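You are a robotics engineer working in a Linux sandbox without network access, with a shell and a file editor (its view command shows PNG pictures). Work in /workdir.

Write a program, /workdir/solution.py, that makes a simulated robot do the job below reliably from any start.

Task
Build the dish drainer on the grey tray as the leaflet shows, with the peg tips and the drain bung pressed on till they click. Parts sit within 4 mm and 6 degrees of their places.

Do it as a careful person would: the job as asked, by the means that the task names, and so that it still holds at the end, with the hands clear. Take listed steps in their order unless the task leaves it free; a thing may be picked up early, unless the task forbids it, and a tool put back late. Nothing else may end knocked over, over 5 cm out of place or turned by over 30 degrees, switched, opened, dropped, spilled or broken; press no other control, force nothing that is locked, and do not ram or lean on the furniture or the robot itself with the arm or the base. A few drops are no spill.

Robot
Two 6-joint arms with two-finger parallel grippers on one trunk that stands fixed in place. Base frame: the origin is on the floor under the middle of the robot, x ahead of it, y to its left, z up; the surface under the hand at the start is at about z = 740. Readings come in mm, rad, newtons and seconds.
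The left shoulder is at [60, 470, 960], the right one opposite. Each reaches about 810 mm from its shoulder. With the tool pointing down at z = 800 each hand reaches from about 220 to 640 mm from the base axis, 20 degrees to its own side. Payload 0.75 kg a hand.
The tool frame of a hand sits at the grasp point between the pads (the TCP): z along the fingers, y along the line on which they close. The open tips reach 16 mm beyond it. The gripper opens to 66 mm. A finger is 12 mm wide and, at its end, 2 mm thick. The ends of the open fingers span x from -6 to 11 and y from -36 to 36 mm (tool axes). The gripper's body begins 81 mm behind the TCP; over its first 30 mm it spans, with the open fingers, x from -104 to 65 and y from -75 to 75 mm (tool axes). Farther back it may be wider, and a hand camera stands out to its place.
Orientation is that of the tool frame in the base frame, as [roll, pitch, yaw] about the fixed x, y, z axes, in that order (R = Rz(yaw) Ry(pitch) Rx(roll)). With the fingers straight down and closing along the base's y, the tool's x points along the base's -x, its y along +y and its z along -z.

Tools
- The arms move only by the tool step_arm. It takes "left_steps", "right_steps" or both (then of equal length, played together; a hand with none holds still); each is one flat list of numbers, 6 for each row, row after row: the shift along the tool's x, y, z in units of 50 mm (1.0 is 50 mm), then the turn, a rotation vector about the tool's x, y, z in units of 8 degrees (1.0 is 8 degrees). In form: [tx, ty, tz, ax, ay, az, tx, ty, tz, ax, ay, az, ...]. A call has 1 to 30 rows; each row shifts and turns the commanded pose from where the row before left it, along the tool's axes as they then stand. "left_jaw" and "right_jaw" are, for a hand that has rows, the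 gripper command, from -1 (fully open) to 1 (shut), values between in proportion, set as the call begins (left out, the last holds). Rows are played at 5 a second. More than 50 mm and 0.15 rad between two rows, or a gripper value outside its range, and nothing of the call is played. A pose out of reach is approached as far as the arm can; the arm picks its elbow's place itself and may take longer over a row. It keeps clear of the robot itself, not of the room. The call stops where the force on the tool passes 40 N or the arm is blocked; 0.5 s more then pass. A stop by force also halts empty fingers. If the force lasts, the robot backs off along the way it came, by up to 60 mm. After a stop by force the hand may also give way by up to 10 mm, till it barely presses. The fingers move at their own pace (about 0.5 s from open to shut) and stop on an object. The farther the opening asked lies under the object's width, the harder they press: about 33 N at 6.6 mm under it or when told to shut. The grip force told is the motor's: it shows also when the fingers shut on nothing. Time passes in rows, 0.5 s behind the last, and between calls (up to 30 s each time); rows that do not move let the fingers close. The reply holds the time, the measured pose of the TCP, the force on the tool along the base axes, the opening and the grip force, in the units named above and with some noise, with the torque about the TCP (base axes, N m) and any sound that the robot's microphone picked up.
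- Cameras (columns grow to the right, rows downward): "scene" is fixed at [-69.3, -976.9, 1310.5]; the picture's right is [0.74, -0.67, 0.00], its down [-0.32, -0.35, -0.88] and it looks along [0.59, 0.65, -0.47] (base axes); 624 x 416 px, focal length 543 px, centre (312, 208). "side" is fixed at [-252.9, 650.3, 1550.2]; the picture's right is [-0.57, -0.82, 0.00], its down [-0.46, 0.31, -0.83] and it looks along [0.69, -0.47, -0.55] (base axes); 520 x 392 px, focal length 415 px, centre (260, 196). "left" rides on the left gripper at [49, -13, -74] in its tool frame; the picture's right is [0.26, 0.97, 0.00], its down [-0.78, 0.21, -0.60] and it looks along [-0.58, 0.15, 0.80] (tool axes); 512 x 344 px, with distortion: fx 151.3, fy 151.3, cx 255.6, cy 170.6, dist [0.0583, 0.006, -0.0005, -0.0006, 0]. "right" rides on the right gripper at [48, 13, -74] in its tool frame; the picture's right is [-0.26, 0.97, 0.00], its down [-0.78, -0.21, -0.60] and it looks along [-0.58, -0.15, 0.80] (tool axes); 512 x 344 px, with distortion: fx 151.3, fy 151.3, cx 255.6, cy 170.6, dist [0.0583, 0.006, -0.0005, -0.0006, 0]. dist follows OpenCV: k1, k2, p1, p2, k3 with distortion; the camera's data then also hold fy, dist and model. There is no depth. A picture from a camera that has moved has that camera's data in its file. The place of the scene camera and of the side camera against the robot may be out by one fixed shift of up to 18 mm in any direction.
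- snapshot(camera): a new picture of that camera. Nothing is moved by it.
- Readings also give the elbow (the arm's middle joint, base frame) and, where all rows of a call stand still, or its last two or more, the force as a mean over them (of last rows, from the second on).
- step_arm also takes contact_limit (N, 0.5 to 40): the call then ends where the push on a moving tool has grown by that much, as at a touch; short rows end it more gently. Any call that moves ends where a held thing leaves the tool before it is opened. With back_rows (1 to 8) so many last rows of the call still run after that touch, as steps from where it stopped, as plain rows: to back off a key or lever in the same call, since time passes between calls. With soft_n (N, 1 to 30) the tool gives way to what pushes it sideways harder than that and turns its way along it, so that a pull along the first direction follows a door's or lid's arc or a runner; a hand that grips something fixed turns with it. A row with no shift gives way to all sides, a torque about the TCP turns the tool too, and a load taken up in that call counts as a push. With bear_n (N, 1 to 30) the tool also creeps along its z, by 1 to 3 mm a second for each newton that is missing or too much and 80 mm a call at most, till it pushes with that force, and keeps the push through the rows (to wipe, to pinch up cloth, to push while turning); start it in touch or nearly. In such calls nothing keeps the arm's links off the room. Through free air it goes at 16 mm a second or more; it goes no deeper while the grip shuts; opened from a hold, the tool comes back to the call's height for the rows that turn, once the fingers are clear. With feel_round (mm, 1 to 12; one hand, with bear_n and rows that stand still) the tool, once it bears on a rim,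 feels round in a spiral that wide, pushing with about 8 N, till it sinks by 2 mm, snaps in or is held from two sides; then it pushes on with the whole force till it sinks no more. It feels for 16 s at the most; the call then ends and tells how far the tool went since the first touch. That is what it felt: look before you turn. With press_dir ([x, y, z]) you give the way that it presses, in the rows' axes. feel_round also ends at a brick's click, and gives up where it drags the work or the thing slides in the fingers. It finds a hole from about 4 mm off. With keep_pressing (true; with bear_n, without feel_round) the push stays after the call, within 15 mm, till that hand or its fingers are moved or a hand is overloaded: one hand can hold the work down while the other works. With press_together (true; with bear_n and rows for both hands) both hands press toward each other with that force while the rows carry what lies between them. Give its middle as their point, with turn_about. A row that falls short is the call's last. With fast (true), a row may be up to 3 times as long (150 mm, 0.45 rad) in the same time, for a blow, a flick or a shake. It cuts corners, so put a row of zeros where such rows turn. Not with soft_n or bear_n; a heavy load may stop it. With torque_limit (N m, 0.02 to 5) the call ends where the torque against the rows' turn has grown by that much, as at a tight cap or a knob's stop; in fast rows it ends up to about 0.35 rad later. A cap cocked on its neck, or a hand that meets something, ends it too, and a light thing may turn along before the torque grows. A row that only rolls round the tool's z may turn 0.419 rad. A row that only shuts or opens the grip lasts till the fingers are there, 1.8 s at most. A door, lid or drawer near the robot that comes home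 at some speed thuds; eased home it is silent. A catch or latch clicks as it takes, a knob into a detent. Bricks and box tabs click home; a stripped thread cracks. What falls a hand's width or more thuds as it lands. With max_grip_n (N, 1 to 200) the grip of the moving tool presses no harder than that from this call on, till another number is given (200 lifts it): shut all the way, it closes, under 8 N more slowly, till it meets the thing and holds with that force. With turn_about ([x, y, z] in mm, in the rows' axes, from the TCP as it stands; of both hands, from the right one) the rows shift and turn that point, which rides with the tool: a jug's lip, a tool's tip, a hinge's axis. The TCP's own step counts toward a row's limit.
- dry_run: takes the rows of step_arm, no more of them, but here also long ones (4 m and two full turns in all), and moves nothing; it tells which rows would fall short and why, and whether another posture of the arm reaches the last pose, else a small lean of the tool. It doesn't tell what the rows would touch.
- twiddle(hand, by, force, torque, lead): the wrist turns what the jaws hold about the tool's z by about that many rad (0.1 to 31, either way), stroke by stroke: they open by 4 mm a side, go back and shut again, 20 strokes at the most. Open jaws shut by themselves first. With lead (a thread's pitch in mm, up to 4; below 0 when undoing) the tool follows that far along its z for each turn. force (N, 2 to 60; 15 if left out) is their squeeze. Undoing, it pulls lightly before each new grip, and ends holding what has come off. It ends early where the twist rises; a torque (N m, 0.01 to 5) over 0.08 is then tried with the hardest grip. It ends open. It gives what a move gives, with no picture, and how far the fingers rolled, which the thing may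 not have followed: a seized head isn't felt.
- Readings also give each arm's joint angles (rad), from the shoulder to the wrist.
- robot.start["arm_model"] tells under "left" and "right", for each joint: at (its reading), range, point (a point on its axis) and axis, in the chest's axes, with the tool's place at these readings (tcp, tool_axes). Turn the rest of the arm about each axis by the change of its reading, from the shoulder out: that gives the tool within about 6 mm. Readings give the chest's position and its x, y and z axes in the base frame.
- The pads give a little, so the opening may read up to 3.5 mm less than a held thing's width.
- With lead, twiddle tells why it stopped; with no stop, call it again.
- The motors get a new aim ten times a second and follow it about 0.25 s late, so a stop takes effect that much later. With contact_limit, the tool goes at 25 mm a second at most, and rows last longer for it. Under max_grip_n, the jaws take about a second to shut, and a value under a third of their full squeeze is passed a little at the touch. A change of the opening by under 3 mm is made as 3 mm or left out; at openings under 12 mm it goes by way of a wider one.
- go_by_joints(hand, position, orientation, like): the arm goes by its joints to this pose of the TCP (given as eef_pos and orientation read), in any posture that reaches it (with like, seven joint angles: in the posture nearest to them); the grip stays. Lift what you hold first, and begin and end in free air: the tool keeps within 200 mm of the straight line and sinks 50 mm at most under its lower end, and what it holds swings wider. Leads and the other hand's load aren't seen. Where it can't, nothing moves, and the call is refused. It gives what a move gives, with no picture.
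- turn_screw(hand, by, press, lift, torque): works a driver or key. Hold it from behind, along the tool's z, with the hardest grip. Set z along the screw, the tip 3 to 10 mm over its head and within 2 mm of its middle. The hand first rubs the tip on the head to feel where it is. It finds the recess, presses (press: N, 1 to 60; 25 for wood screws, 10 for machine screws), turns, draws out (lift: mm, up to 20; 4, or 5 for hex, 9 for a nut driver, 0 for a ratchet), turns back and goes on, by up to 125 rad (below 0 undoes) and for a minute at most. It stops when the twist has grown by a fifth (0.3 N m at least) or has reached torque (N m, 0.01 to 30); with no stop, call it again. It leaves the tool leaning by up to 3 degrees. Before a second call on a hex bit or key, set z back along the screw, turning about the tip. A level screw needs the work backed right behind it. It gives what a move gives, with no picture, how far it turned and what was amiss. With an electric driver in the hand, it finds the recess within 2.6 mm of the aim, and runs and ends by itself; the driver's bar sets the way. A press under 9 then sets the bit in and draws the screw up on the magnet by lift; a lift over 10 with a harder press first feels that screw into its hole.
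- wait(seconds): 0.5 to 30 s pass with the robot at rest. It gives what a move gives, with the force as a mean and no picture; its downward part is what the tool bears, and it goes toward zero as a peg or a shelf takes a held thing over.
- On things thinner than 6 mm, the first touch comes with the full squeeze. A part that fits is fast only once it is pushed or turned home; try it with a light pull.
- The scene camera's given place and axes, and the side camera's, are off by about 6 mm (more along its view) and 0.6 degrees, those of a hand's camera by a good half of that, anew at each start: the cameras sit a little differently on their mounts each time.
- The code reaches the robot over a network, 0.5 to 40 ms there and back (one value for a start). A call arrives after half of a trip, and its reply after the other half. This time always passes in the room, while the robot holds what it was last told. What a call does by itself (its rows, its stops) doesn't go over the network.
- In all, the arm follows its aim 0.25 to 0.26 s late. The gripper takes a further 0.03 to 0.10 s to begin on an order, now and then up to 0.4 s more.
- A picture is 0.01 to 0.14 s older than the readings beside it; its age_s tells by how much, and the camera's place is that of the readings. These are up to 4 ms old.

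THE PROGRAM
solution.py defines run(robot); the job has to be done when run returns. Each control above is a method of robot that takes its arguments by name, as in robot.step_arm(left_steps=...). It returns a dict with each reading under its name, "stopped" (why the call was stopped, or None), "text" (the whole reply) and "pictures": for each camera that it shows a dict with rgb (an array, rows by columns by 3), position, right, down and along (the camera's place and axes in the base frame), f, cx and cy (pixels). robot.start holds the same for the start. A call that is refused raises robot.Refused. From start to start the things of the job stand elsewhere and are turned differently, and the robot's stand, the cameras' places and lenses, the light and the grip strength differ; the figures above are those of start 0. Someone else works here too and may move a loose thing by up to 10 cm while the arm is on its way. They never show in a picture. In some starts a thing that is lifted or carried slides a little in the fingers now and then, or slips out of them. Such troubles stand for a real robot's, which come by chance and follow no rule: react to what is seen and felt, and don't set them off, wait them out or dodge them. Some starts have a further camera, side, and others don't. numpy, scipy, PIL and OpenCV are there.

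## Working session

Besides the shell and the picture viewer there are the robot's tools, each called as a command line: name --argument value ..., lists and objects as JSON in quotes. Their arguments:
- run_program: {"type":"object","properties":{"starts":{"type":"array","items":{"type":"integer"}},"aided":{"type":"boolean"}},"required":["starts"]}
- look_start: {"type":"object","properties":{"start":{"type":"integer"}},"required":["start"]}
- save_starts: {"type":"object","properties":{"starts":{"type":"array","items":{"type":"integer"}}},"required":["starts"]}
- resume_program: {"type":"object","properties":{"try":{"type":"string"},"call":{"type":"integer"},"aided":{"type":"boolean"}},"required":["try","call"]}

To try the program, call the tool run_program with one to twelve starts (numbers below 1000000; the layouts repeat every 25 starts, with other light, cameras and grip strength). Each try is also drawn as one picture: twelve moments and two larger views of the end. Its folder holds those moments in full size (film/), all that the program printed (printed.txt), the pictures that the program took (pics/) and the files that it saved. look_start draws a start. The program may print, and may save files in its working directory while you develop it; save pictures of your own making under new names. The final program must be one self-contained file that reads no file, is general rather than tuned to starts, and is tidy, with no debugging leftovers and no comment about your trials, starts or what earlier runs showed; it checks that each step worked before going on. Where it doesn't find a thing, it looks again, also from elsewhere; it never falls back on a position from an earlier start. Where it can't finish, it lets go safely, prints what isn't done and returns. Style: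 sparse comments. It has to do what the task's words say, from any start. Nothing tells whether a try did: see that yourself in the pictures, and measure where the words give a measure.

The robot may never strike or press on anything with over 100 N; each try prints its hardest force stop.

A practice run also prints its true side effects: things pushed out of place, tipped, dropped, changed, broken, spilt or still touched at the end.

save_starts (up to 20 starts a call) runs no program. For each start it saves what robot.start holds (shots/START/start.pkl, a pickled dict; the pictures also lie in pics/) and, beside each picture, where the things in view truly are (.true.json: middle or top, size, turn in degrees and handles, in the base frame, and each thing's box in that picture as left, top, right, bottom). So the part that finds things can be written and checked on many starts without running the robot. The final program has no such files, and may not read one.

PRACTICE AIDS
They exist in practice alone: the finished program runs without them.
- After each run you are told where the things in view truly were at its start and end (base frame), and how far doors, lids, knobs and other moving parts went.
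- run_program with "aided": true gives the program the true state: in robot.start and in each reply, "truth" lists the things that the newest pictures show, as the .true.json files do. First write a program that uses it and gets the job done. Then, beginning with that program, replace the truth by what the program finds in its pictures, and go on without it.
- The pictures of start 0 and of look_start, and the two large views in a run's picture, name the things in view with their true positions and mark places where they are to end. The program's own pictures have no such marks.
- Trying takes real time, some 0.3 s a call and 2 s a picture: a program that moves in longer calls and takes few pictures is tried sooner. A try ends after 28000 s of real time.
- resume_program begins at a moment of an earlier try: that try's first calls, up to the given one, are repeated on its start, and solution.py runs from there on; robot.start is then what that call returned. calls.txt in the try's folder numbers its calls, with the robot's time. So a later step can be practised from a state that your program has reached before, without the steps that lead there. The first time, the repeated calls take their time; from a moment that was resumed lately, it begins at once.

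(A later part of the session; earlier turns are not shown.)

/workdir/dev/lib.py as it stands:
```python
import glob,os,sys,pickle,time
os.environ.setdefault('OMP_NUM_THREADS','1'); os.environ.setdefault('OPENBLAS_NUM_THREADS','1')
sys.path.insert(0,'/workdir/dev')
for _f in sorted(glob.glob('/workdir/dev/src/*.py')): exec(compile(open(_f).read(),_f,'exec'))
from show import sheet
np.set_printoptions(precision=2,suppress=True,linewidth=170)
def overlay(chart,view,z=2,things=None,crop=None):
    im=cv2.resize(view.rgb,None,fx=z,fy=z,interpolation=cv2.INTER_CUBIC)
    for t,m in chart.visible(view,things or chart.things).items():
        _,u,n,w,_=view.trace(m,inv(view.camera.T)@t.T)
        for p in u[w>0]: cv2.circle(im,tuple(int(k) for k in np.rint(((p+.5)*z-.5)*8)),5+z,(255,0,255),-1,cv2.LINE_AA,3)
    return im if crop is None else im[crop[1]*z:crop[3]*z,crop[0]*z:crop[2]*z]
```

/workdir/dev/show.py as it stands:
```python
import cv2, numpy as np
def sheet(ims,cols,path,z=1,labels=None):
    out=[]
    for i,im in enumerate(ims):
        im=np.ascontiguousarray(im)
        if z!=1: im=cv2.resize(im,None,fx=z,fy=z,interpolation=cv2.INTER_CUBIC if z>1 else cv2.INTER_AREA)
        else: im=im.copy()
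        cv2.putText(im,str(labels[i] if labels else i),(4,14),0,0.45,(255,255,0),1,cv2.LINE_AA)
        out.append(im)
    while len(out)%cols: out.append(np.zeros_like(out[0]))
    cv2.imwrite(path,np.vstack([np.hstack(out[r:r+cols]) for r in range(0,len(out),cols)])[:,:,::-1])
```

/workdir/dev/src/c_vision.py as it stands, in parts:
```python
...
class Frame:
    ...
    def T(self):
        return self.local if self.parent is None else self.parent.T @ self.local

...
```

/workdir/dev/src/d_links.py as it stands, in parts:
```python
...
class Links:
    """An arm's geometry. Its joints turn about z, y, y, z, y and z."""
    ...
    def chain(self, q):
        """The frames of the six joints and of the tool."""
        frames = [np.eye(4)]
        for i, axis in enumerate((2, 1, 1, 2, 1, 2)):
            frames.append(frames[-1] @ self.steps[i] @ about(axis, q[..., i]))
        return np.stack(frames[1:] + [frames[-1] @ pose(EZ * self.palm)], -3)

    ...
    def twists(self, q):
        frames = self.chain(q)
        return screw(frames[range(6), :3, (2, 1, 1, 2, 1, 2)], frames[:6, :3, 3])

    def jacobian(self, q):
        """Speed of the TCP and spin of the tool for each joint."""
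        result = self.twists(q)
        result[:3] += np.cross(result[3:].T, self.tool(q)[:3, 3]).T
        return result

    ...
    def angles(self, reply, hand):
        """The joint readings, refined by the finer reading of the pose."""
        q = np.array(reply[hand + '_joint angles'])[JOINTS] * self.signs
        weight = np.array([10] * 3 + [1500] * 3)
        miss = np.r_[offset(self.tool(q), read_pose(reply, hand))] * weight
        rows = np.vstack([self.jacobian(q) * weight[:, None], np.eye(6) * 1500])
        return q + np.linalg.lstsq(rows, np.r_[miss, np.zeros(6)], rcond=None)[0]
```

run_program --starts '[0,1,2,3,5,9]' --aided true

```text
start 0: the program ran to its end; ended at 456 s after 146 calls; force stops 0; side effects: none; picture: runs/005_start0/film.png
truly, at the start (base frame, mm): drainer tray middle [470.0, -260.0, 761.0], turned -90.0 degrees; hoop rail middle [470.0, -465.0, 761.0], turned 0.0 degrees; hoop rail middle [470.0, -521.0, 761.0], turned 0.0 degrees; peg rail middle [470.0, -579.0, 762.0], turned 0.0 degrees; plate hoop middle [556.0, 135.0, 800.0], turned -90.0 degrees; plate hoop middle [556.0, 101.0, 800.0], turned -90.0 degrees; plate hoop middle [556.0, 67.0, 800.0], turned -90.0 degrees; plate hoop middle [556.0, 33.0, 800.0], turned -90.0 degrees; plate hoop middle [556.0, -1.0, 800.0], turned -90.0 degrees; plate hoop middle [556.0, -35.0, 800.0], turned -90.0 degrees; glass peg middle [430.0, 115.0, 813.0], turned -90.0 degrees; glass peg middle [430.0, 50.0, 813.0], turned -90.0 degrees; glass peg middle [430.0, -15.0, 813.0], turned -90.0 degrees; cutlery cup middle [625.0, -664.0, 786.0], turned 60.0 degrees; lift out strainer middle [482.0, -671.0, 795.0], turned 29.0 degrees; peg tip middle [384.0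, -56.0, 759.0], turned -99.0 degrees
truly, at the end (base frame, mm): drainer tray middle [470.0, -260.0, 761.0], turned -90.0 degrees; hoop rail middle [470.0, -465.0, 761.0], turned 0.0 degrees; hoop rail middle [470.0, -521.0, 761.0], turned 0.0 degrees; peg rail middle [470.0, -579.0, 762.0], turned 0.0 degrees; plate hoop middle [556.0, 135.0, 800.0], turned -90.0 degrees; plate hoop middle [556.0, 101.0, 800.0], turned -90.0 degrees; plate hoop middle [556.0, 67.0, 800.0], turned -90.0 degrees; plate hoop middle [556.0, 33.0, 800.0], turned -90.0 degrees; plate hoop middle [556.0, -1.0, 800.0], turned -90.0 degrees; plate hoop middle [556.0, -35.0, 800.0], turned -90.0 degrees; glass peg middle [430.0, 115.0, 813.0], turned -90.0 degrees; glass peg middle [430.0, 50.0, 813.0], turned -90.0 degrees; glass peg middle [430.0, -15.0, 813.0], turned -90.0 degrees; cutlery cup middle [625.0, -664.0, 786.0], turned 60.0 degrees; lift out strainer middle [482.0, -671.0, 795.0], turned 29.0 degrees; peg tip middle [384.0, -56.0, 759.0], turned -99.0 degrees
every row is in reach
right hand would fall short: row 1 (row 1: the arm is stretched; short by 780.0 mm and 0.0 rad; no clear posture reaches the last pose from here)
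time: 1.9
left_eef_pos: [330.5, 380.7, 952.9]
left_orientation: [3.133, -0.031, 3.14]
left_ft_force: [6.4, -1.8, 0.5]
left_wrist_torque: [0.05, 0.16, -0.01]
left_width: 66.0
left_finger_force: 0.0
left_joint angles: [0.318, -0.152, 0.0, 2.11, 0.002, 1.216, 0.314]
left_elbow: [72.9, 465.9, 1266.1]
ri
time: 3.1
left_eef_pos: [329.8, 380.5, 952.5]
left_orientation: [3.133, -0.031, 3.14]
left_ft_force: [5.3, -1.2, -0.1]
left_wrist_torque: [0.03, 0.11, 0.02]
left_width: 66.0
left_finger_force: 0.0
left_joint angles: [0.319, -0.154, 0.0, 2.112, 0.002, 1.215, 0.316]
left_elbow: [71.9, 466.1, 1266.2]
r

start 1: the program ran to its end; ended at 453 s after 146 calls; force stops 0; side effects: none; picture: runs/005_start1/film.png
truly, at the start (base frame, mm): drainer tray middle [476.0, -207.0, 761.0], turned -10.0 degrees; hoop rail middle [474.0, -383.0, 761.0], turned 2.0 degrees; hoop rail middle [476.0, -438.0, 761.0], turned 2.0 degrees; peg rail middle [478.0, -496.0, 762.0], turned 2.0 degrees; plate hoop middle [536.0, 220.0, 800.0], turned -88.0 degrees; plate hoop middle [538.0, 186.0, 800.0], turned -88.0 degrees; plate hoop middle [539.0, 152.0, 800.0], turned -88.0 degrees; plate hoop middle [540.0, 118.0, 800.0], turned -88.0 degrees; plate hoop middle [542.0, 84.0, 800.0], turned -88.0 degrees; plate hoop middle [543.0, 51.0, 800.0], turned -88.0 degrees; glass peg middle [411.0, 195.0, 813.0], turned -88.0 degrees; glass peg middle [414.0, 131.0, 813.0], turned -88.0 degrees; glass peg middle [416.0, 66.0, 813.0], turned -88.0 degrees; cutlery cup middle [642.0, -564.0, 786.0], turned 158.0 degrees; lift out strainer middle [326.0, -565.0, 795.0], turned -159.0 degrees; peg tip middle [345.0, 232.0, 759.0], turned -129.0 degrees
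truly, at the end (base frame, mm): drainer tray middle [476.0, -207.0, 761.0], turned -10.0 degrees; hoop rail middle [474.0, -383.0, 761.0], turned 2.0 degrees; hoop rail middle [476.0, -438.0, 761.0], turned 2.0 degrees; peg rail middle [478.0, -496.0, 762.0], turned 2.0 degrees; plate hoop middle [536.0, 220.0, 800.0], turned -88.0 degrees; plate hoop middle [538.0, 186.0, 800.0], turned -88.0 degrees; plate hoop middle [539.0, 152.0, 800.0], turned -88.0 degrees; plate hoop middle [540.0, 118.0, 800.0], turned -88.0 degrees; plate hoop middle [542.0, 84.0, 800.0], turned -88.0 degrees; plate hoop middle [543.0, 51.0, 800.0], turned -88.0 degrees; glass peg middle [411.0, 195.0, 813.0], turned -88.0 degrees; glass peg middle [414.0, 131.0, 813.0], turned -88.0 degrees; glass peg middle [416.0, 66.0, 813.0], turned -88.0 degrees; cutlery cup middle [642.0, -564.0, 786.0], turned 158.0 degrees; lift out strainer middle [326.0, -565.0, 795.0], turned -159.0 degrees; peg tip middle [345.0, 232.0, 759.0], turned -129.0 degrees
every row is in reach
right hand would fall short: row 1 (row 1: the arm is stretched; short by 855.0 mm and 0.0 rad; no clear posture reaches the last pose from here)
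time: 1.6
left_eef_pos: [329.5, 379.1, 952.3]
left_orientation: [3.128, -0.03, 3.142]
left_ft_force: [5.6, -2.2, 0.7]
left_wrist_torque: [0.01, 0.12, -0.01]
left_width: 66.0
left_finger_force: 0.0
left_joint angles: [0.328, -0.152, 0.0, 2.112, -0.003, 1.216, 0.328]
left_elbow: [73.1, 466.0, 1265.8]

time: 3.2
left_eef_pos: [329.2, 380.3, 951.8]
left_orientation: [3.128, -0.03, -3.14]
left_ft_force: [3.7, -1.7, 0.3]
left_wrist_torque: [0.08, 0.08, -0.03]
left_width: 66.0
left_finger_force: 0.1
left_joint angles: [0.325, -0.154, 0.0, 2.114, -0.003, 1.215, 0.325]
left_elbow: [71.7, 465.9, 1266.1]

start 2: the program ran to its end; ended at 455 s after 146 calls; force stops 0; side effects: none; picture: runs/005_start2/film.png
truly, at the start (base frame, mm): drainer tray middle [462.0, -255.0, 761.0], turned -92.0 degrees; hoop rail middle [456.0, -460.0, 761.0], turned -2.0 degrees; hoop rail middle [415.0, -519.0, 761.0], turned -4.0 degrees; peg rail middle [452.0, -574.0, 762.0], turned -2.0 degrees; plate hoop middle [559.0, 137.0, 800.0], turned -92.0 degrees; plate hoop middle [558.0, 103.0, 800.0], turned -92.0 degrees; plate hoop middle [557.0, 69.0, 800.0], turned -92.0 degrees; plate hoop middle [556.0, 35.0, 800.0], turned -92.0 degrees; plate hoop middle [555.0, 1.0, 800.0], turned -92.0 degrees; plate hoop middle [554.0, -33.0, 800.0], turned -92.0 degrees; glass peg middle [433.0, 121.0, 813.0], turned -92.0 degrees; glass peg middle [431.0, 56.0, 813.0], turned -92.0 degrees; glass peg middle [429.0, -9.0, 813.0], turned -92.0 degrees; cutlery cup middle [566.0, -656.0, 786.0], turned -65.0 degrees; lift out strainer middle [474.0, -654.0, 795.0], turned 42.0 degrees; peg tip middle [313.0, 44.0, 759.0], turned -59.0 degrees
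truly, at the end (base frame, mm): drainer tray middle [462.0, -255.0, 761.0], turned -92.0 degrees; hoop rail middle [456.0, -460.0, 761.0], turned -2.0 degrees; hoop rail middle [415.0, -519.0, 761.0], turned -4.0 degrees; peg rail middle [452.0, -574.0, 762.0], turned -2.0 degrees; plate hoop middle [559.0, 137.0, 800.0], turned -92.0 degrees; plate hoop middle [558.0, 103.0, 800.0], turned -92.0 degrees; plate hoop middle [557.0, 69.0, 800.0], turned -92.0 degrees; plate hoop middle [556.0, 35.0, 800.0], turned -92.0 degrees; plate hoop middle [555.0, 1.0, 800.0], turned -92.0 degrees; plate hoop middle [554.0, -33.0, 800.0], turned -92.0 degrees; glass peg middle [433.0, 121.0, 813.0], turned -92.0 degrees; glass peg middle [431.0, 56.0, 813.0], turned -92.0 degrees; glass peg middle [429.0, -9.0, 813.0], turned -92.0 degrees; cutlery cup middle [566.0, -656.0, 786.0], turned -65.0 degrees; lift out strainer middle [474.0, -654.0, 795.0], turned 42.0 degrees; peg tip middle [313.0, 44.0, 759.0], turned -59.0 degrees
every row is in reach
right hand would fall short: row 1 (row 1: the arm is stretched; short by 825.0 mm and 0.0 rad; no clear posture reaches the last pose from here)
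time: 1.9
left_eef_pos: [329.5, 378.3, 953.7]
left_orientation: [3.133, -0.023, -3.14]
left_ft_force: [5.4, -2.4, 1.0]
left_wrist_torque: [0.04, 0.1, 0.01]
left_width: 66.0
left_finger_force: 0.0
left_joint angles: [0.328, -0.159, 0.0, 2.114, 0.0, 1.211, 0.328]
left_elbow: [71.2, 465.9, 1266.2]
righ
time: 3.3
left_eef_pos: [329.0, 378.8, 953.2]
left_orientation: [3.133, -0.023, -3.14]
left_ft_force: [5.7, -2.0, 0.5]
left_wrist_torque: [0.02, 0.18, 0.02]
left_width: 66.0
left_finger_force: 0.1
left_joint angles: [0.326, -0.161, 0.0, 2.115, 0.0, 1.211, 0.328]
left_elbow: [70.0, 466.1, 1266.1]
rig

start 3: the program ran to its end; ended at 452 s after 146 calls; force stops 0; side effects: none; picture: runs/005_start3/film.png
truly, at the start (base frame, mm): drainer tray middle [470.0, -260.0, 761.0], turned -90.0 degrees; hoop rail middle [470.0, -465.0, 761.0], turned 0.0 degrees; hoop rail middle [470.0, -521.0, 761.0], turned 0.0 degrees; peg rail middle [507.0, -582.0, 762.0], turned -8.0 degrees; plate hoop middle [556.0, 135.0, 800.0], turned -90.0 degrees; plate hoop middle [556.0, 101.0, 800.0], turned -90.0 degrees; plate hoop middle [556.0, 67.0, 800.0], turned -90.0 degrees; plate hoop middle [556.0, 33.0, 800.0], turned -90.0 degrees; plate hoop middle [556.0, -1.0, 800.0], turned -90.0 degrees; plate hoop middle [556.0, -35.0, 800.0], turned -90.0 degrees; glass peg middle [430.0, 115.0, 813.0], turned -90.0 degrees; glass peg middle [430.0, 50.0, 813.0], turned -90.0 degrees; glass peg middle [430.0, -15.0, 813.0], turned -90.0 degrees; cutlery cup middle [604.0, -665.0, 786.0], turned -123.0 degrees; lift out strainer middle [369.0, -673.0, 795.0], turned -138.0 degrees; peg tip middle [290.0, -125.0, 749.0], turned -84.0 degrees
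truly, at the end (base frame, mm): drainer tray middle [470.0, -260.0, 761.0], turned -90.0 degrees; hoop rail middle [470.0, -465.0, 761.0], turned 0.0 degrees; hoop rail middle [470.0, -521.0, 761.0], turned 0.0 degrees; peg rail middle [507.0, -582.0, 762.0], turned -8.0 degrees; plate hoop middle [556.0, 135.0, 800.0], turned -90.0 degrees; plate hoop middle [556.0, 101.0, 800.0], turned -90.0 degrees; plate hoop middle [556.0, 67.0, 800.0], turned -90.0 degrees; plate hoop middle [556.0, 33.0, 800.0], turned -90.0 degrees; plate hoop middle [556.0, -1.0, 800.0], turned -90.0 degrees; plate hoop middle [556.0, -35.0, 800.0], turned -90.0 degrees; glass peg middle [430.0, 115.0, 813.0], turned -90.0 degrees; glass peg middle [430.0, 50.0, 813.0], turned -90.0 degrees; glass peg middle [430.0, -15.0, 813.0], turned -90.0 degrees; cutlery cup middle [604.0, -665.0, 786.0], turned -123.0 degrees; lift out strainer middle [369.0, -673.0, 795.0], turned -138.0 degrees; peg tip middle [290.0, -125.0, 749.0], turned -84.0 degrees
every row is in reach
right hand would fall short: row 1 (row 1: the arm is stretched; short by 842.0 mm and 0.0 rad; no clear posture reaches the last pose from here)
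time: 1.9
left_eef_pos: [330.1, 379.7, 953.1]
left_orientation: [3.131, -0.028, -3.14]
left_ft_force: [5.1, -2.7, 0.4]
left_wrist_torque: [0.08, 0.17, -0.01]
left_width: 65.9
left_finger_force: 0.1
left_joint angles: [0.323, -0.154, 0.0, 2.11, -0.002, 1.216, 0.325]
left_elbow: [72.1, 466.1, 1265.9]

time: 3.3
left_eef_pos: [329.6, 380.2, 952.6]
left_orientation: [3.131, -0.029, -3.14]
left_ft_force: [4.0, -1.4, 0.7]
left_wrist_torque: [0.1, 0.15, -0.02]
left_width: 65.9
left_finger_force: 0.0
left_joint angles: [0.321, -0.154, 0.0, 2.114, 0.0, 1.215, 0.323]
left_elbow: [72.1, 466.1, 1265.9]
rig

start 5: the program ran to its end; ended at 452 s after 146 calls; force stops 0; side effects: none; picture: runs/005_start5/film.png
truly, at the start (base frame, mm): drainer tray middle [470.0, -260.0, 761.0], turned -90.0 degrees; hoop rail middle [470.0, -465.0, 761.0], turned 0.0 degrees; hoop rail middle [470.0, -521.0, 761.0], turned 0.0 degrees; peg rail middle [470.0, -579.0, 762.0], turned 0.0 degrees; plate hoop middle [556.0, 135.0, 800.0], turned -90.0 degrees; plate hoop middle [556.0, 101.0, 800.0], turned -90.0 degrees; plate hoop middle [556.0, 67.0, 800.0], turned -90.0 degrees; plate hoop middle [556.0, 33.0, 800.0], turned -90.0 degrees; plate hoop middle [556.0, -1.0, 800.0], turned -90.0 degrees; plate hoop middle [556.0, -35.0, 800.0], turned -90.0 degrees; glass peg middle [430.0, 115.0, 813.0], turned -90.0 degrees; glass peg middle [430.0, 50.0, 813.0], turned -90.0 degrees; glass peg middle [430.0, -15.0, 813.0], turned -90.0 degrees; cutlery cup middle [451.0, -661.0, 786.0], turned -110.0 degrees; lift out strainer middle [341.0, -671.0, 795.0], turned -12.0 degrees; peg tip middle [340.0, 89.0, 759.0], turned 27.0 degrees
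truly, at the end (base frame, mm): drainer tray middle [470.0, -260.0, 761.0], turned -90.0 degrees; hoop rail middle [470.0, -465.0, 761.0], turned 0.0 degrees; hoop rail middle [470.0, -521.0, 761.0], turned 0.0 degrees; peg rail middle [470.0, -579.0, 762.0], turned 0.0 degrees; plate hoop middle [556.0, 135.0, 800.0], turned -90.0 degrees; plate hoop middle [556.0, 101.0, 800.0], turned -90.0 degrees; plate hoop middle [556.0, 67.0, 800.0], turned -90.0 degrees; plate hoop middle [556.0, 33.0, 800.0], turned -90.0 degrees; plate hoop middle [556.0, -1.0, 800.0], turned -90.0 degrees; plate hoop middle [556.0, -35.0, 800.0], turned -90.0 degrees; glass peg middle [430.0, 115.0, 813.0], turned -90.0 degrees; glass peg middle [430.0, 50.0, 813.0], turned -90.0 degrees; glass peg middle [430.0, -15.0, 813.0], turned -90.0 degrees; cutlery cup middle [451.0, -661.0, 786.0], turned -110.0 degrees; lift out strainer middle [341.0, -671.0, 795.0], turned -12.0 degrees; peg tip middle [340.0, 89.0, 759.0], turned 27.0 degrees
every row is in reach
right hand would fall short: row 1 (row 1: the arm is stretched; short by 808.0 mm and 0.0 rad; no clear posture reaches the last pose from here)
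time: 1.9
left_eef_pos: [330.3, 381.3, 953.5]
left_orientation: [3.134, -0.03, -3.141]
left_ft_force: [6.1, -1.1, 0.9]
left_wrist_torque: [0.05, 0.18, -0.01]
left_width: 66.0
left_finger_force: 0.0
left_joint angles: [0.316, -0.155, 0.0, 2.11, 0.003, 1.216, 0.314]
left_elbow: [72.0, 466.1, 1266.0]
r
time: 3.2
left_eef_pos: [329.9, 380.9, 953.3]
left_orientation: [3.134, -0.03, -3.141]
left_ft_force: [5.1, -1.1, -0.3]
left_wrist_torque: [0.04, 0.21, 0.02]
left_width: 66.0
left_finger_force: 0.0
left_joint angles: [0.318, -0.155, 0.0, 2.112, 0.003, 1.216, 0.316]
left_elbow: [72.0, 466.1, 1266.0]

start 9: the program ran to its end; ended at 456 s after 146 calls; force stops 0; side effects: none; picture: runs/005_start9/film.png
truly, at the start (base frame, mm): drainer tray middle [463.0, -211.0, 761.0], turned -89.0 degrees; hoop rail middle [466.0, -416.0, 761.0], turned 1.0 degrees; hoop rail middle [467.0, -472.0, 761.0], turned 1.0 degrees; peg rail middle [468.0, -530.0, 762.0], turned 1.0 degrees; plate hoop middle [543.0, 185.0, 800.0], turned -89.0 degrees; plate hoop middle [544.0, 151.0, 800.0], turned -89.0 degrees; plate hoop middle [544.0, 117.0, 800.0], turned -89.0 degrees; plate hoop middle [545.0, 83.0, 800.0], turned -89.0 degrees; plate hoop middle [545.0, 49.0, 800.0], turned -89.0 degrees; plate hoop middle [546.0, 15.0, 800.0], turned -89.0 degrees; glass peg middle [418.0, 163.0, 813.0], turned -89.0 degrees; glass peg middle [419.0, 98.0, 813.0], turned -89.0 degrees; glass peg middle [420.0, 33.0, 813.0], turned -89.0 degrees; cutlery cup middle [569.0, -605.0, 786.0], turned -89.0 degrees; lift out strainer middle [498.0, -609.0, 795.0], turned -83.0 degrees; peg tip middle [299.0, 172.0, 759.0], turned 170.0 degrees
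truly, at the end (base frame, mm): drainer tray middle [463.0, -211.0, 761.0], turned -89.0 degrees; hoop rail middle [466.0, -416.0, 761.0], turned 1.0 degrees; hoop rail middle [467.0, -472.0, 761.0], turned 1.0 degrees; peg rail middle [468.0, -530.0, 762.0], turned 1.0 degrees; plate hoop middle [543.0, 185.0, 800.0], turned -89.0 degrees; plate hoop middle [544.0, 151.0, 800.0], turned -89.0 degrees; plate hoop middle [544.0, 117.0, 800.0], turned -89.0 degrees; plate hoop middle [545.0, 83.0, 800.0], turned -89.0 degrees; plate hoop middle [545.0, 49.0, 800.0], turned -89.0 degrees; plate hoop middle [546.0, 15.0, 800.0], turned -89.0 degrees; glass peg middle [418.0, 163.0, 813.0], turned -89.0 degrees; glass peg middle [419.0, 98.0, 813.0], turned -89.0 degrees; glass peg middle [420.0, 33.0, 813.0], turned -89.0 degrees; cutlery cup middle [569.0, -605.0, 786.0], turned -89.0 degrees; lift out strainer middle [498.0, -609.0, 795.0], turned -83.0 degrees; peg tip middle [299.0, 172.0, 759.0], turned 170.0 degrees
every row is in reach
right hand would fall short: row 1 (row 1: the arm is stretched; short by 829.0 mm and 0.0 rad; no clear posture reaches the last pose from here)
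time: 2.0
left_eef_pos: [330.2, 381.8, 953.3]
left_orientation: [3.131, -0.026, -3.142]
left_ft_force: [4.7, -1.7, 0.8]
left_wrist_torque: [0.07, 0.09, -0.06]
left_width: 65.9
left_finger_force: 0.1
left_joint angles: [0.316, -0.157, 0.0, 2.114, -0.002, 1.213, 0.316]
left_elbow: [70.9, 465.8, 1266.0
time: 3.6
left_eef_pos: [329.4, 381.0, 952.8]
left_orientation: [3.131, -0.026, -3.142]
left_ft_force: [5.7, -0.8, 0.9]
left_wrist_torque: [0.03, 0.04, -0.03]
left_width: 65.9
left_finger_force: 0.0
left_joint angles: [0.319, -0.159, 0.0, 2.117, -0.002, 1.211, 0.319]
left_elbow: [70.9, 465.8, 1266.0
```

```bash
cd /workdir; cat > dev/k2.py <<'EOF'
import sys; sys.path.insert(0,'/workdir/dev')
from lib import *
np.set_printoptions(precision=1,suppress=True,linewidth=200,formatter={'float':lambda v:f'{v:6.1f}'})
st,h=int(sys.argv[1]),sys.argv[2]
s,log=pickle.load(open(f'runs/005_start{st}/log.pkl','rb')); L=Links(s,h)
for tag,cmd,r in log[:int(sys.argv[3])]:
    if h not in cmd: continue
    q=L.angles(r,h); f=r.get(h+'_mean force',r[h+'_ft_force']); tau=L.jacobian(q).T@np.r_[np.array(f)*1e-3,r[h+'_wrist_torque']]
    print(f'{str(tag):18s}{r["time"]:6.1f}',(cmd[h]-q)*1e3,tau*[10,10,10,100,100,100])
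EOF
python dev/k2.py 0 right 60
```

```text
('gbj', 'right')     3.1 [  -1.0  -28.6    3.9   -2.8   -5.4    2.3] [   0.8   -0.6  -21.5    4.0 -120.9    1.1]
('wait', 1)          4.6 [  -0.0  -25.8    0.6   -1.9   -2.5    2.6] [   0.9    0.0  -17.7    7.9  -93.3   -0.0]
('wait', 3)          8.2 [   0.1  -24.2   -1.8   -1.9   -1.1    2.6] [  -0.0    0.0  -14.3    2.4  -79.9    2.0]
('wait', 12)        20.7 [   0.5  -21.1   -4.0   -1.6    0.5    2.7] [  -0.0    1.1   -8.7   -1.6  -58.4   -1.0]
('step', 0.005)     21.4 [   5.4  -25.9    1.1   -0.0   -5.2    7.7] [  -2.4   -0.4  -13.2  -23.4  -70.8   -3.8]
still               22.2 [   5.3  -25.7    1.0   -0.1   -5.3    7.7] [  -1.2    1.1  -11.9  -14.7  -75.3   -3.9]
('wait', 2)         24.7 [   4.5  -24.5   -0.2    0.1   -4.8    7.2] [  -1.2    1.2  -10.9   -4.9  -67.8    1.0]
('wait', 8)         33.2 [   3.9  -22.1   -2.0   -0.6   -3.3    7.6] [  -0.5    1.9   -7.5   -6.6  -49.9   -0.9]
('step', -0.005)    34.0 [  -1.3  -17.0   -6.8   -0.3    0.8    0.6] [  -1.5    8.4    8.9   -9.8  -14.0   -0.0]
still               34.7 [  -1.3  -16.7   -6.6   -0.3    0.5    0.6] [  -1.1    5.8    6.7   -3.3  -14.7    0.9]
('wait', 2)         37.3 [  -1.2  -15.3   -5.7    0.0    0.5    0.6] [  -0.2    5.2    5.2    1.0  -14.2   -0.1]
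('wait', 8)         45.8 [  -1.4  -14.6   -3.2    0.5   -1.4    0.4] [  -0.4    3.8    1.6   -2.5  -22.5   -0.0]
('step', 0.012)     46.8 [  -1.3  -25.8    4.7    2.8   -5.2   -3.4] [   0.3   -1.4  -17.7   -0.7  -97.7    0.1]
still               47.5 [  -1.2  -26.0    4.4    1.9   -5.5   -3.7] [  -0.2    0.5  -15.6    2.1 -100.8    3.0]
('wait', 2)         50.0 [  -1.4  -25.1    2.5    1.8   -5.2   -3.8] [   0.1   -0.2  -15.9   -3.5 -105.7   -2.0]
('wait', 8)         58.6 [  -1.4  -22.0   -0.4    1.8   -4.7   -3.8] [   0.3    1.4  -10.3   -6.7  -75.1   -4.9]
('step', -0.012)    59.3 [  -9.0   -9.6  -12.6   -0.8    5.5   -6.7] [   0.4    3.3    8.3   14.7   13.8    5.9]
still               60.0 [  -8.4   -9.5  -11.8    0.2    5.5   -6.5] [   2.2    4.3    9.2   17.0   12.5    3.0]
('wait', 2)         62.6 [  -7.7   -9.4  -11.1    0.1    5.3   -5.2] [   1.0    4.2    7.8   13.0   14.6    4.0]
('wait', 8)         71.1 [  -6.0   -9.7   -9.1   -0.1    3.6   -5.3] [   0.6    1.3    0.8   13.0   -4.8    7.0]
('step', 0.025)     71.9 [  -0.5  -24.2    1.2    4.4   -9.2    0.1] [  -1.3   -3.4  -23.0  -11.5 -110.7   -0.6]
still               72.6 [  -1.7  -23.2   -0.2    4.4   -7.4   -0.5] [  -1.5   -0.5  -16.6  -12.8  -86.6    0.4]
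('wait', 2)         75.2 [  -1.9  -22.5   -1.4    4.3   -7.1   -0.6] [  -0.9    0.9  -13.2   -6.8  -74.6   -2.7]
('wait', 8)         83.7 [  -2.6  -19.7   -3.1    3.4   -5.6   -0.7] [  -0.8    1.0  -10.1   -7.4  -63.3   -1.8]
('step', -0.025)    84.4 [  -6.1    0.4  -12.3   -3.0   -0.1   -4.8] [   2.6    6.1   21.8   24.6   80.3    2.9]
still               85.2 [  -3.2   -0.6  -10.5   -2.6   -1.0   -2.0] [   1.1    4.3   20.9   13.2   89.6    0.9]
('wait', 2)         87.7 [  -3.3   -0.9   -8.6   -2.4   -0.8   -2.1] [   1.0    3.4   17.6   14.0   75.5    2.9]
('wait', 8)         96.2 [  -2.2   -2.9   -4.3   -1.9   -2.7   -2.2] [   0.7    1.3   11.1    7.9   56.2    3.0]
('step', 0.06)      97.2 [   1.5  -28.3    6.9   -0.5  -11.9    5.1] [  -3.4   -1.2  -19.7  -25.2 -102.1   -3.1]
still               97.9 [   0.6  -27.2    5.7   -1.8  -11.2    4.9] [  -1.7   -1.5  -21.6  -10.3 -112.4   -3.0]
('wait', 2)        100.5 [  -0.1  -26.6    4.5   -2.2  -10.9    4.6] [  -1.5   -0.9  -18.6  -14.4 -101.5   -7.3]
('wait', 8)        109.0 [  -1.5  -22.6    0.1   -2.8   -8.4    4.1] [  -1.2    0.7  -13.0   -6.0  -80.4   -1.5]
('step', -0.06)    109.9 [  -8.0    4.4  -14.8   -4.6    3.5   -6.6] [   0.0    3.7   20.6    9.9   89.7    5.9]
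still              110.7 [  -6.8    3.5  -12.7   -3.3    0.3   -6.7] [   0.6    5.0   21.4   12.2   87.9    2.9]
('wait', 2)        113.2 [  -6.4    3.8  -10.7   -3.7    0.4   -6.5] [   1.3    4.2   18.4   11.3   77.8    0.9]
('wait', 8)        121.8 [  -5.7    2.1   -6.7   -3.3   -1.7   -6.2] [   0.6    1.9   11.4    8.2   53.5    1.0]
('ramp', 1)        123.9 [   4.0  -18.8   -1.3    3.1   -3.6    5.3] [  -1.0   -1.6  -21.3   -4.3 -111.2   -6.7]
('ramp', -1)       126.0 [  -4.7    3.6  -14.3   -0.5    3.6   -6.2] [   2.2    3.6   20.1   17.5   90.0   -0.0]
('ramp', 1)        128.2 [   4.3  -25.5   -0.1    1.2   -1.1    6.4] [  -3.5   -1.1  -19.9  -13.8 -102.9   -2.0]
('ramp', -1)       130.3 [  -3.4   -1.4  -16.4   -3.2    5.8   -7.0] [   1.2    3.9   21.2    7.4   94.3   -2.1]
('creep', 1)       131.3 [  -3.8  -11.8   -5.9    6.7   -3.9   -5.7] [  -1.2    1.7    7.7  -12.3   60.6   -0.9]
('creep', 1)       132.2 [   1.8  -20.9    3.7   -1.4   -6.4    4.4] [  -3.1   -0.3  -11.2  -22.9  -53.3   -5.6]
('creep', 1)       133.3 [   0.1  -28.1    3.2    1.6   -3.0   -2.0] [  -0.9   -1.2  -24.3   -8.0 -135.0   -3.6]
('creep', -1)      134.3 [  -4.7  -18.0   -6.6    0.9    2.3   -5.7] [   0.6    2.9    3.2    0.2  -10.9    0.8]
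('creep', -1)      135.3 [  -0.8   -8.4  -13.6    0.2    3.0    1.5] [   0.8    7.5   18.6   11.0   59.0    3.9]
('creep', -1)      136.2 [  -2.5   -1.7  -16.9   -2.0    6.1   -3.3] [  -1.7    6.0   25.8   -8.0  109.9    1.9]
('wait', 15)       151.8 [  -1.4   -4.9   -7.3   -2.1    2.3   -3.7] [   0.8    2.3   12.6    7.8   63.9   -2.1]
('gbj', 'left')    152.9 [  -1.3   -5.0   -7.2   -2.0    2.4   -3.7] [   0.4    2.1    9.2   10.8   43.7    2.9]
('gbj', 'right')   154.5 [   1.2   -2.3  -17.1   -0.5   -8.5    1.1] [  -2.7    4.5   23.7   13.8  176.8   -0.7]
('wait', 1)        156.0 [   1.0   -4.7  -14.3   -0.5   -6.3    1.1] [  -3.4    6.7   25.2   14.1  177.2    2.8]
('wait', 3)        159.6 [   1.0   -6.1  -10.5   -0.8   -6.3    0.4] [  -3.8    4.5   20.0   10.7  144.0    2.3]
('wait', 12)       172.1 [  -0.6   -8.8   -6.9    0.7   -3.7   -0.2] [  -2.8   -1.1    9.3    0.1   80.5    0.0]
('step', 0.005)    172.8 [   1.1  -14.4   -1.9    5.0   -4.7    0.3] [  -2.6   -5.6   -5.0  -20.5   -0.9   -3.3]
still              173.6 [   1.0  -14.7   -1.8    4.9   -4.6    0.3] [  -0.4   -4.1   -3.1   -9.1    6.6   -2.1]
('wait', 2)        176.1 [   0.4  -15.0   -2.1    5.0   -4.2    0.9] [   0.4   -5.4   -2.6   -7.3   12.9   -5.0]
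('wait', 8)        184.7 [  -0.5  -16.1   -2.1    4.6   -3.2    0.5] [  -1.1   -2.1    1.1   -6.0   21.8   -5.3]
('step', -0.005)   185.4 [  -3.4  -11.2   -6.8   -3.9    1.6   -1.2] [  -0.6    6.6   19.1   13.1  116.1   -1.3]
still              186.1 [  -3.1  -11.0   -7.3   -4.2    1.6   -1.0] [  -1.4    6.3   19.9    9.7  124.2   -1.6]
('wait', 2)        188.7 [  -2.5  -11.6   -5.7   -4.6    1.5   -0.5] [  -0.5    3.3   15.3    8.4  100.1   -3.3]
```

```bash
cd /workdir; cat > dev/k2.py <<'EOF'
import sys; sys.path.insert(0,'/workdir/dev')
from lib import *
np.set_printoptions(precision=1,suppress=True,linewidth=200,formatter={'float':lambda v:f'{v:6.1f}'})
def data(st,h):
    s,log=pickle.load(open(f'runs/005_start{st}/log.pkl','rb')); L=Links(s,h); out=[]
    for tag,cmd,r in log:
        if h not in cmd: continue
        q=L.angles(r,h); f=r.get(h+'_mean force',r[h+'_ft_force']); Jw=L.twists(q); Jw[:3]+=np.cross(Jw[3:].T,L.chain(q)[4,:3,3]).T
        out.append((tag,r['time'],cmd[h],q,Jw.T@np.r_[np.array(f)*1e-3,r[h+'_wrist_torque']]))
    return L,out
if __name__=='__main__':
  L,o=data(int(sys.argv[1]),sys.argv[2])
  for tag,t,c,q,tau in o[int(sys.argv[3]):int(sys.argv[4])]: print(f'{str(tag):18s}{t:6.1f}',(c-q)*1e3,tau*[10,10,10,100,100,100])
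  for st in (0,1,2,3,5,9):
    for h in ('right','left'):
      L,o=data(st,h); o=o[2:] if h=='left' else o
      E=np.array([c-q for _,_,c,q,_ in o])*1e3; T=np.array([x[4] for x in o]); seg=np.cumsum([x[0]==('gbj',h) for x in o]); seg-=seg.min()
      res=[]
      for j in range(6):
        A=np.c_[-T[:,j],np.eye(3)[seg]]; x=np.linalg.lstsq(A,E[:,j],rcond=None)[0]; res.append(np.r_[x,np.std(E[:,j]-A@x),np.std(E[:,j]-A[:,1:]@x[1:])])
      res=np.array(res).T; print(st,h,'mrad/Nm',res[0],'res',res[4],'of',res[5]); print('      sag',res[1],res[2],res[3])
EOF
python dev/k2.py 3 right 112 146
```

```text
('step', -0.012)   360.5 [  -3.4  -12.4  -14.1    0.7    6.2   -2.2] [  -3.1   -1.5    5.4    3.7   -5.8    1.6]
still              361.2 [  -2.7  -12.9  -12.9    0.6    5.4   -2.0] [   2.4   -3.0    4.7    2.0   -9.5    2.9]
('wait', 2)        363.7 [  -2.2  -13.3  -12.0    0.6    5.2   -1.9] [   1.6   -3.0    3.8    0.1   -5.0    0.2]
('wait', 8)        372.2 [  -1.9  -14.2  -10.1    0.6    5.3   -2.0] [   0.5   -2.0    2.3    5.6   -3.1    4.4]
('step', 0.025)    373.0 [   0.5  -38.6   -0.2    9.7   -3.5   -2.8] [   2.4   12.9   -6.1   -1.2   18.2    0.6]
still              373.8 [   0.4  -38.2   -2.0    2.4   -3.7   -1.1] [  -2.1   11.3   -5.8   -4.2   14.9   -2.3]
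('wait', 2)        376.3 [   0.1  -36.9   -3.9    2.1   -2.3   -1.8] [  -0.5   12.1   -4.1   -4.2   11.6   -1.5]
('wait', 8)        384.8 [   0.3  -34.3   -6.0    1.7   -1.9   -1.6] [   0.6    8.8   -3.2    0.5    6.4    0.0]
('step', -0.025)   385.5 [  -2.3  -10.0  -16.0   -8.5    9.0    4.0] [   1.9   -6.8    8.4    0.7   -8.7    2.6]
still              386.2 [  -2.0  -10.1  -15.6   -6.0    9.3    3.5] [   2.7   -6.0    7.2    5.5  -10.5    3.4]
('wait', 2)        388.7 [  -1.6   -9.5  -14.8   -6.1    8.6    3.3] [   1.4   -5.9    5.8    4.9   -9.8    5.7]
('wait', 8)        397.2 [  -0.9  -12.3  -10.9   -5.7    7.7    4.0] [   1.0   -5.1    3.0    1.2   -2.3    2.6]
('step', 0.06)     398.4 [   3.3  -51.0   14.7   20.4  -15.9  -15.2] [  -2.8   19.9   -3.9   -3.2   16.4   -1.8]
still              399.1 [   3.4  -49.9   11.2   12.7  -12.7   -9.6] [  -0.7   17.7   -4.1   -3.0   18.6   -1.4]
('wait', 2)        401.6 [   3.3  -48.4    9.9   12.7  -12.7   -9.6] [  -0.7   16.1   -5.0   -4.8   14.8   -3.3]
('wait', 8)        410.1 [   2.4  -44.1    7.8   12.7  -10.9   -9.9] [  -1.0   14.9   -2.4    1.8    8.8    1.8]
('step', -0.06)    411.1 [  -5.0   -6.9  -14.4   -1.4   10.5   -1.5] [   2.3   -9.4    4.8   -4.2  -20.2   -4.8]
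still              411.8 [  -5.1   -7.1  -14.1   -1.4   10.7   -1.5] [   2.0  -10.2    6.5   -1.5  -17.5   -1.5]
('wait', 2)        414.4 [  -4.6   -8.0  -12.1   -1.9    9.5   -1.4] [   1.4   -8.9    6.1   -4.3  -13.0   -2.5]
('wait', 8)        422.9 [  -3.8  -10.0   -9.1   -1.9    8.5   -1.3] [   1.2   -8.1    2.9    0.7  -10.8    0.2]
('ramp', 1)        425.0 [  -0.6  -47.5   -0.0    6.0   -2.5    1.2] [  -1.6   16.2   -6.5   -5.6   17.9   -6.3]
('ramp', -1)       427.1 [  -3.6   -3.7  -15.1    5.0    1.2   -5.3] [   2.1  -10.4    6.5    4.2  -16.7    3.9]
('ramp', 1)        429.2 [   0.9  -39.3   -6.0    4.2   -2.6   -4.6] [  -0.6   17.0   -5.4    0.3   24.7   -0.7]
('ramp', -1)       431.4 [   1.4   -3.7  -14.8   -8.7    1.4    8.6] [   1.4   -9.8    7.5    7.7  -17.4    8.3]
('creep', 1)       432.3 [   1.7  -13.9   -4.3    4.3   -4.5   -0.6] [   1.5   -0.2   -1.5    0.8   21.0    1.3]
('creep', 1)       433.2 [   3.7  -23.7   -3.6   -4.8   -2.9    9.3] [  -1.2    3.9   -5.7   -5.7   16.7   -4.5]
('creep', 1)       434.1 [   1.7  -33.4   -3.0    9.3   -2.5   -3.3] [  -3.2   10.3   -6.9   -9.3   19.0   -8.3]
('creep', -1)      435.0 [  -2.7  -23.7  -14.2   -2.4    2.8    0.6] [   1.8    8.3    9.2   -2.3  -15.8   -1.3]
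('creep', -1)      435.9 [   1.2  -13.6  -16.2   -5.9    4.4    8.6] [  -0.7   -2.3    8.8    5.7  -15.3    4.4]
('creep', -1)      436.9 [  -0.0   -5.1  -11.0    4.6   -1.6   -1.8] [   5.1  -10.1    6.7    4.2  -17.0    3.0]
('wait', 15)       452.4 [   1.3   -9.5   -5.0    4.9   -4.1   -1.7] [   0.6   -7.2    4.1    4.7   -5.1    4.6]
0 right mrad/Nm [  11.3   15.3   10.5   28.1   24.0   60.1] res [   2.7    3.9    4.1    3.9    4.1    4.3] of [   3.3   13.5    7.9    4.1    5.5    4.8]
      sag [  -1.8   -8.9   -3.5   -0.3   -1.9   -0.8] [  -0.3  -20.0   -2.4   -1.3   -2.9   -0.1] [   0.2  -18.1   -6.2    5.1   -2.3   -3.1]
0 left mrad/Nm [   6.9   15.7   10.3   44.0   31.1   43.7] res [   2.4    3.2    3.5    3.6    3.4    4.4] of [   2.6   13.2    8.0    4.2    5.2    4.8]
      sag [  -1.0   -8.9   -5.3    0.3   -0.2   -2.7] [  -1.2  -12.8   -6.5    1.9   -0.9   -3.4] [  -0.9  -16.3   -4.8   -5.3   -1.4    2.0]
1 right mrad/Nm [   5.8   15.3    9.8   57.6   24.9   23.7] res [   2.9    3.3    3.8    4.4    3.8    5.3] of [   3.0   12.0    6.9    5.2    4.9    5.4]
      sag [   0.0   -9.1   -3.7   -0.1   -2.3   -0.1] [   0.6  -19.7   -5.2   -3.0   -1.5    0.6] [   0.2  -20.7   -4.5    3.5   -2.7   -2.3]
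1 left mrad/Nm [   8.3   15.1    9.7   48.5   31.0   46.0] res [   2.5    3.6    3.7    3.5    3.8    4.3] of [   2.7   12.8    6.9    4.3    5.5    4.7]
      sag [   0.8  -10.3   -5.0   -0.4    1.2    0.7] [  -0.4  -14.3   -6.5    0.5    0.1   -2.2] [  -0.5  -16.5   -6.6   -3.0    0.7   -0.7]
2 right mrad/Nm [   6.5   14.6    9.7   34.1   24.4   45.7] res [   2.0    2.9    2.9    5.0    3.2    5.2] of [   2.2   12.8    6.5    5.2    4.9    5.4]
      sag [   0.3  -10.1   -5.5    0.1    0.7    0.2] [  -0.3  -19.7   -5.2   -0.5   -1.9   -1.1] [  -0.3  -19.5   -5.2    4.0   -1.3   -1.8]
2 left mrad/Nm [   9.6   14.7    8.8   42.4   24.2   42.5] res [   2.3    2.6    2.9    3.4    3.1    3.2] of [   2.7   11.1    6.8    3.9    4.1    3.4]
      sag [   0.2   -9.4   -4.6   -0.6   -0.8    0.4] [  -0.3  -14.9   -4.9    1.2   -2.5   -2.0] [   0.1  -17.9   -3.0   -6.5   -0.9    3.8]
3 right mrad/Nm [   5.6   15.9   11.1   50.1   36.0   31.9] res [   2.3    3.0    4.4    4.6    4.4    4.8] of [   2.5   13.5    7.4    5.1    6.5    4.9]
      sag [   1.5   -9.2   -4.2   -0.1   -1.0    1.6] [  -0.7  -19.4   -4.6   -1.5   -1.0   -0.8] [   0.3  -19.7   -4.5    3.8   -1.2   -1.8]
3 left mrad/Nm [   3.7   15.8    9.1   63.6   24.1   19.4] res [   2.7    3.0    3.4    4.5    2.9    6.1] of [   2.7   12.7    6.9    5.3    4.7    6.2]
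      sag [   0.0   -8.6   -5.2   -0.1   -0.8   -1.6] [  -0.1  -13.2   -6.3    0.3   -0.3   -0.7] [  -1.2  -16.5   -5.5   -3.5   -0.0   -1.6]
5 right mrad/Nm [   9.4   15.4    9.9   46.2   25.6    3.3] res [   2.2    2.6    3.0    4.6    3.0    4.5] of [   2.7   14.0    7.4    5.1    4.6    4.5]
      sag [  -0.1   -9.1   -5.0    0.2    1.0    1.1] [  -0.1  -19.6   -5.7   -2.6   -1.0    1.4] [  -0.3  -19.6   -5.1    4.8   -1.4   -3.5]
5 left mrad/Nm [   9.1   15.2   10.2   58.9   26.4   60.9] res [   2.3    2.7    2.7    3.1    3.2    3.6] of [   2.7   11.9    6.7    4.0    5.2    4.2]
      sag [  -0.3   -9.2   -5.1   -0.1   -0.7   -2.3] [  -0.2  -13.3   -5.1    1.2   -0.5   -1.6] [  -0.7  -16.6   -5.0   -4.2   -1.0    1.0]
9 right mrad/Nm [   7.9   15.6    8.7   23.5   23.3   54.6] res [   2.4    2.8    3.0    3.4    3.0    3.8] of [   2.8   12.2    6.9    3.6    4.2    4.3]
      sag [   2.1   -8.8   -4.7   -0.6   -1.1    2.6] [   0.3  -18.5   -6.4   -0.9   -0.9   -0.6] [  -0.5  -18.7   -5.2    3.2   -0.4   -1.7]
9 left mrad/Nm [   9.9   15.6    9.2   36.8   26.6   57.8] res [   2.8    2.9    2.8    3.1    2.5    4.2] of [   3.1   11.5    5.7    3.7    3.8    4.8]
      sag [   0.9   -9.1   -5.8    0.1   -0.5    1.5] [  -0.5  -14.9   -3.9    2.2   -3.1   -1.6] [  -0.7  -17.6   -2.5   -6.2   -2.7    1.6]
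```

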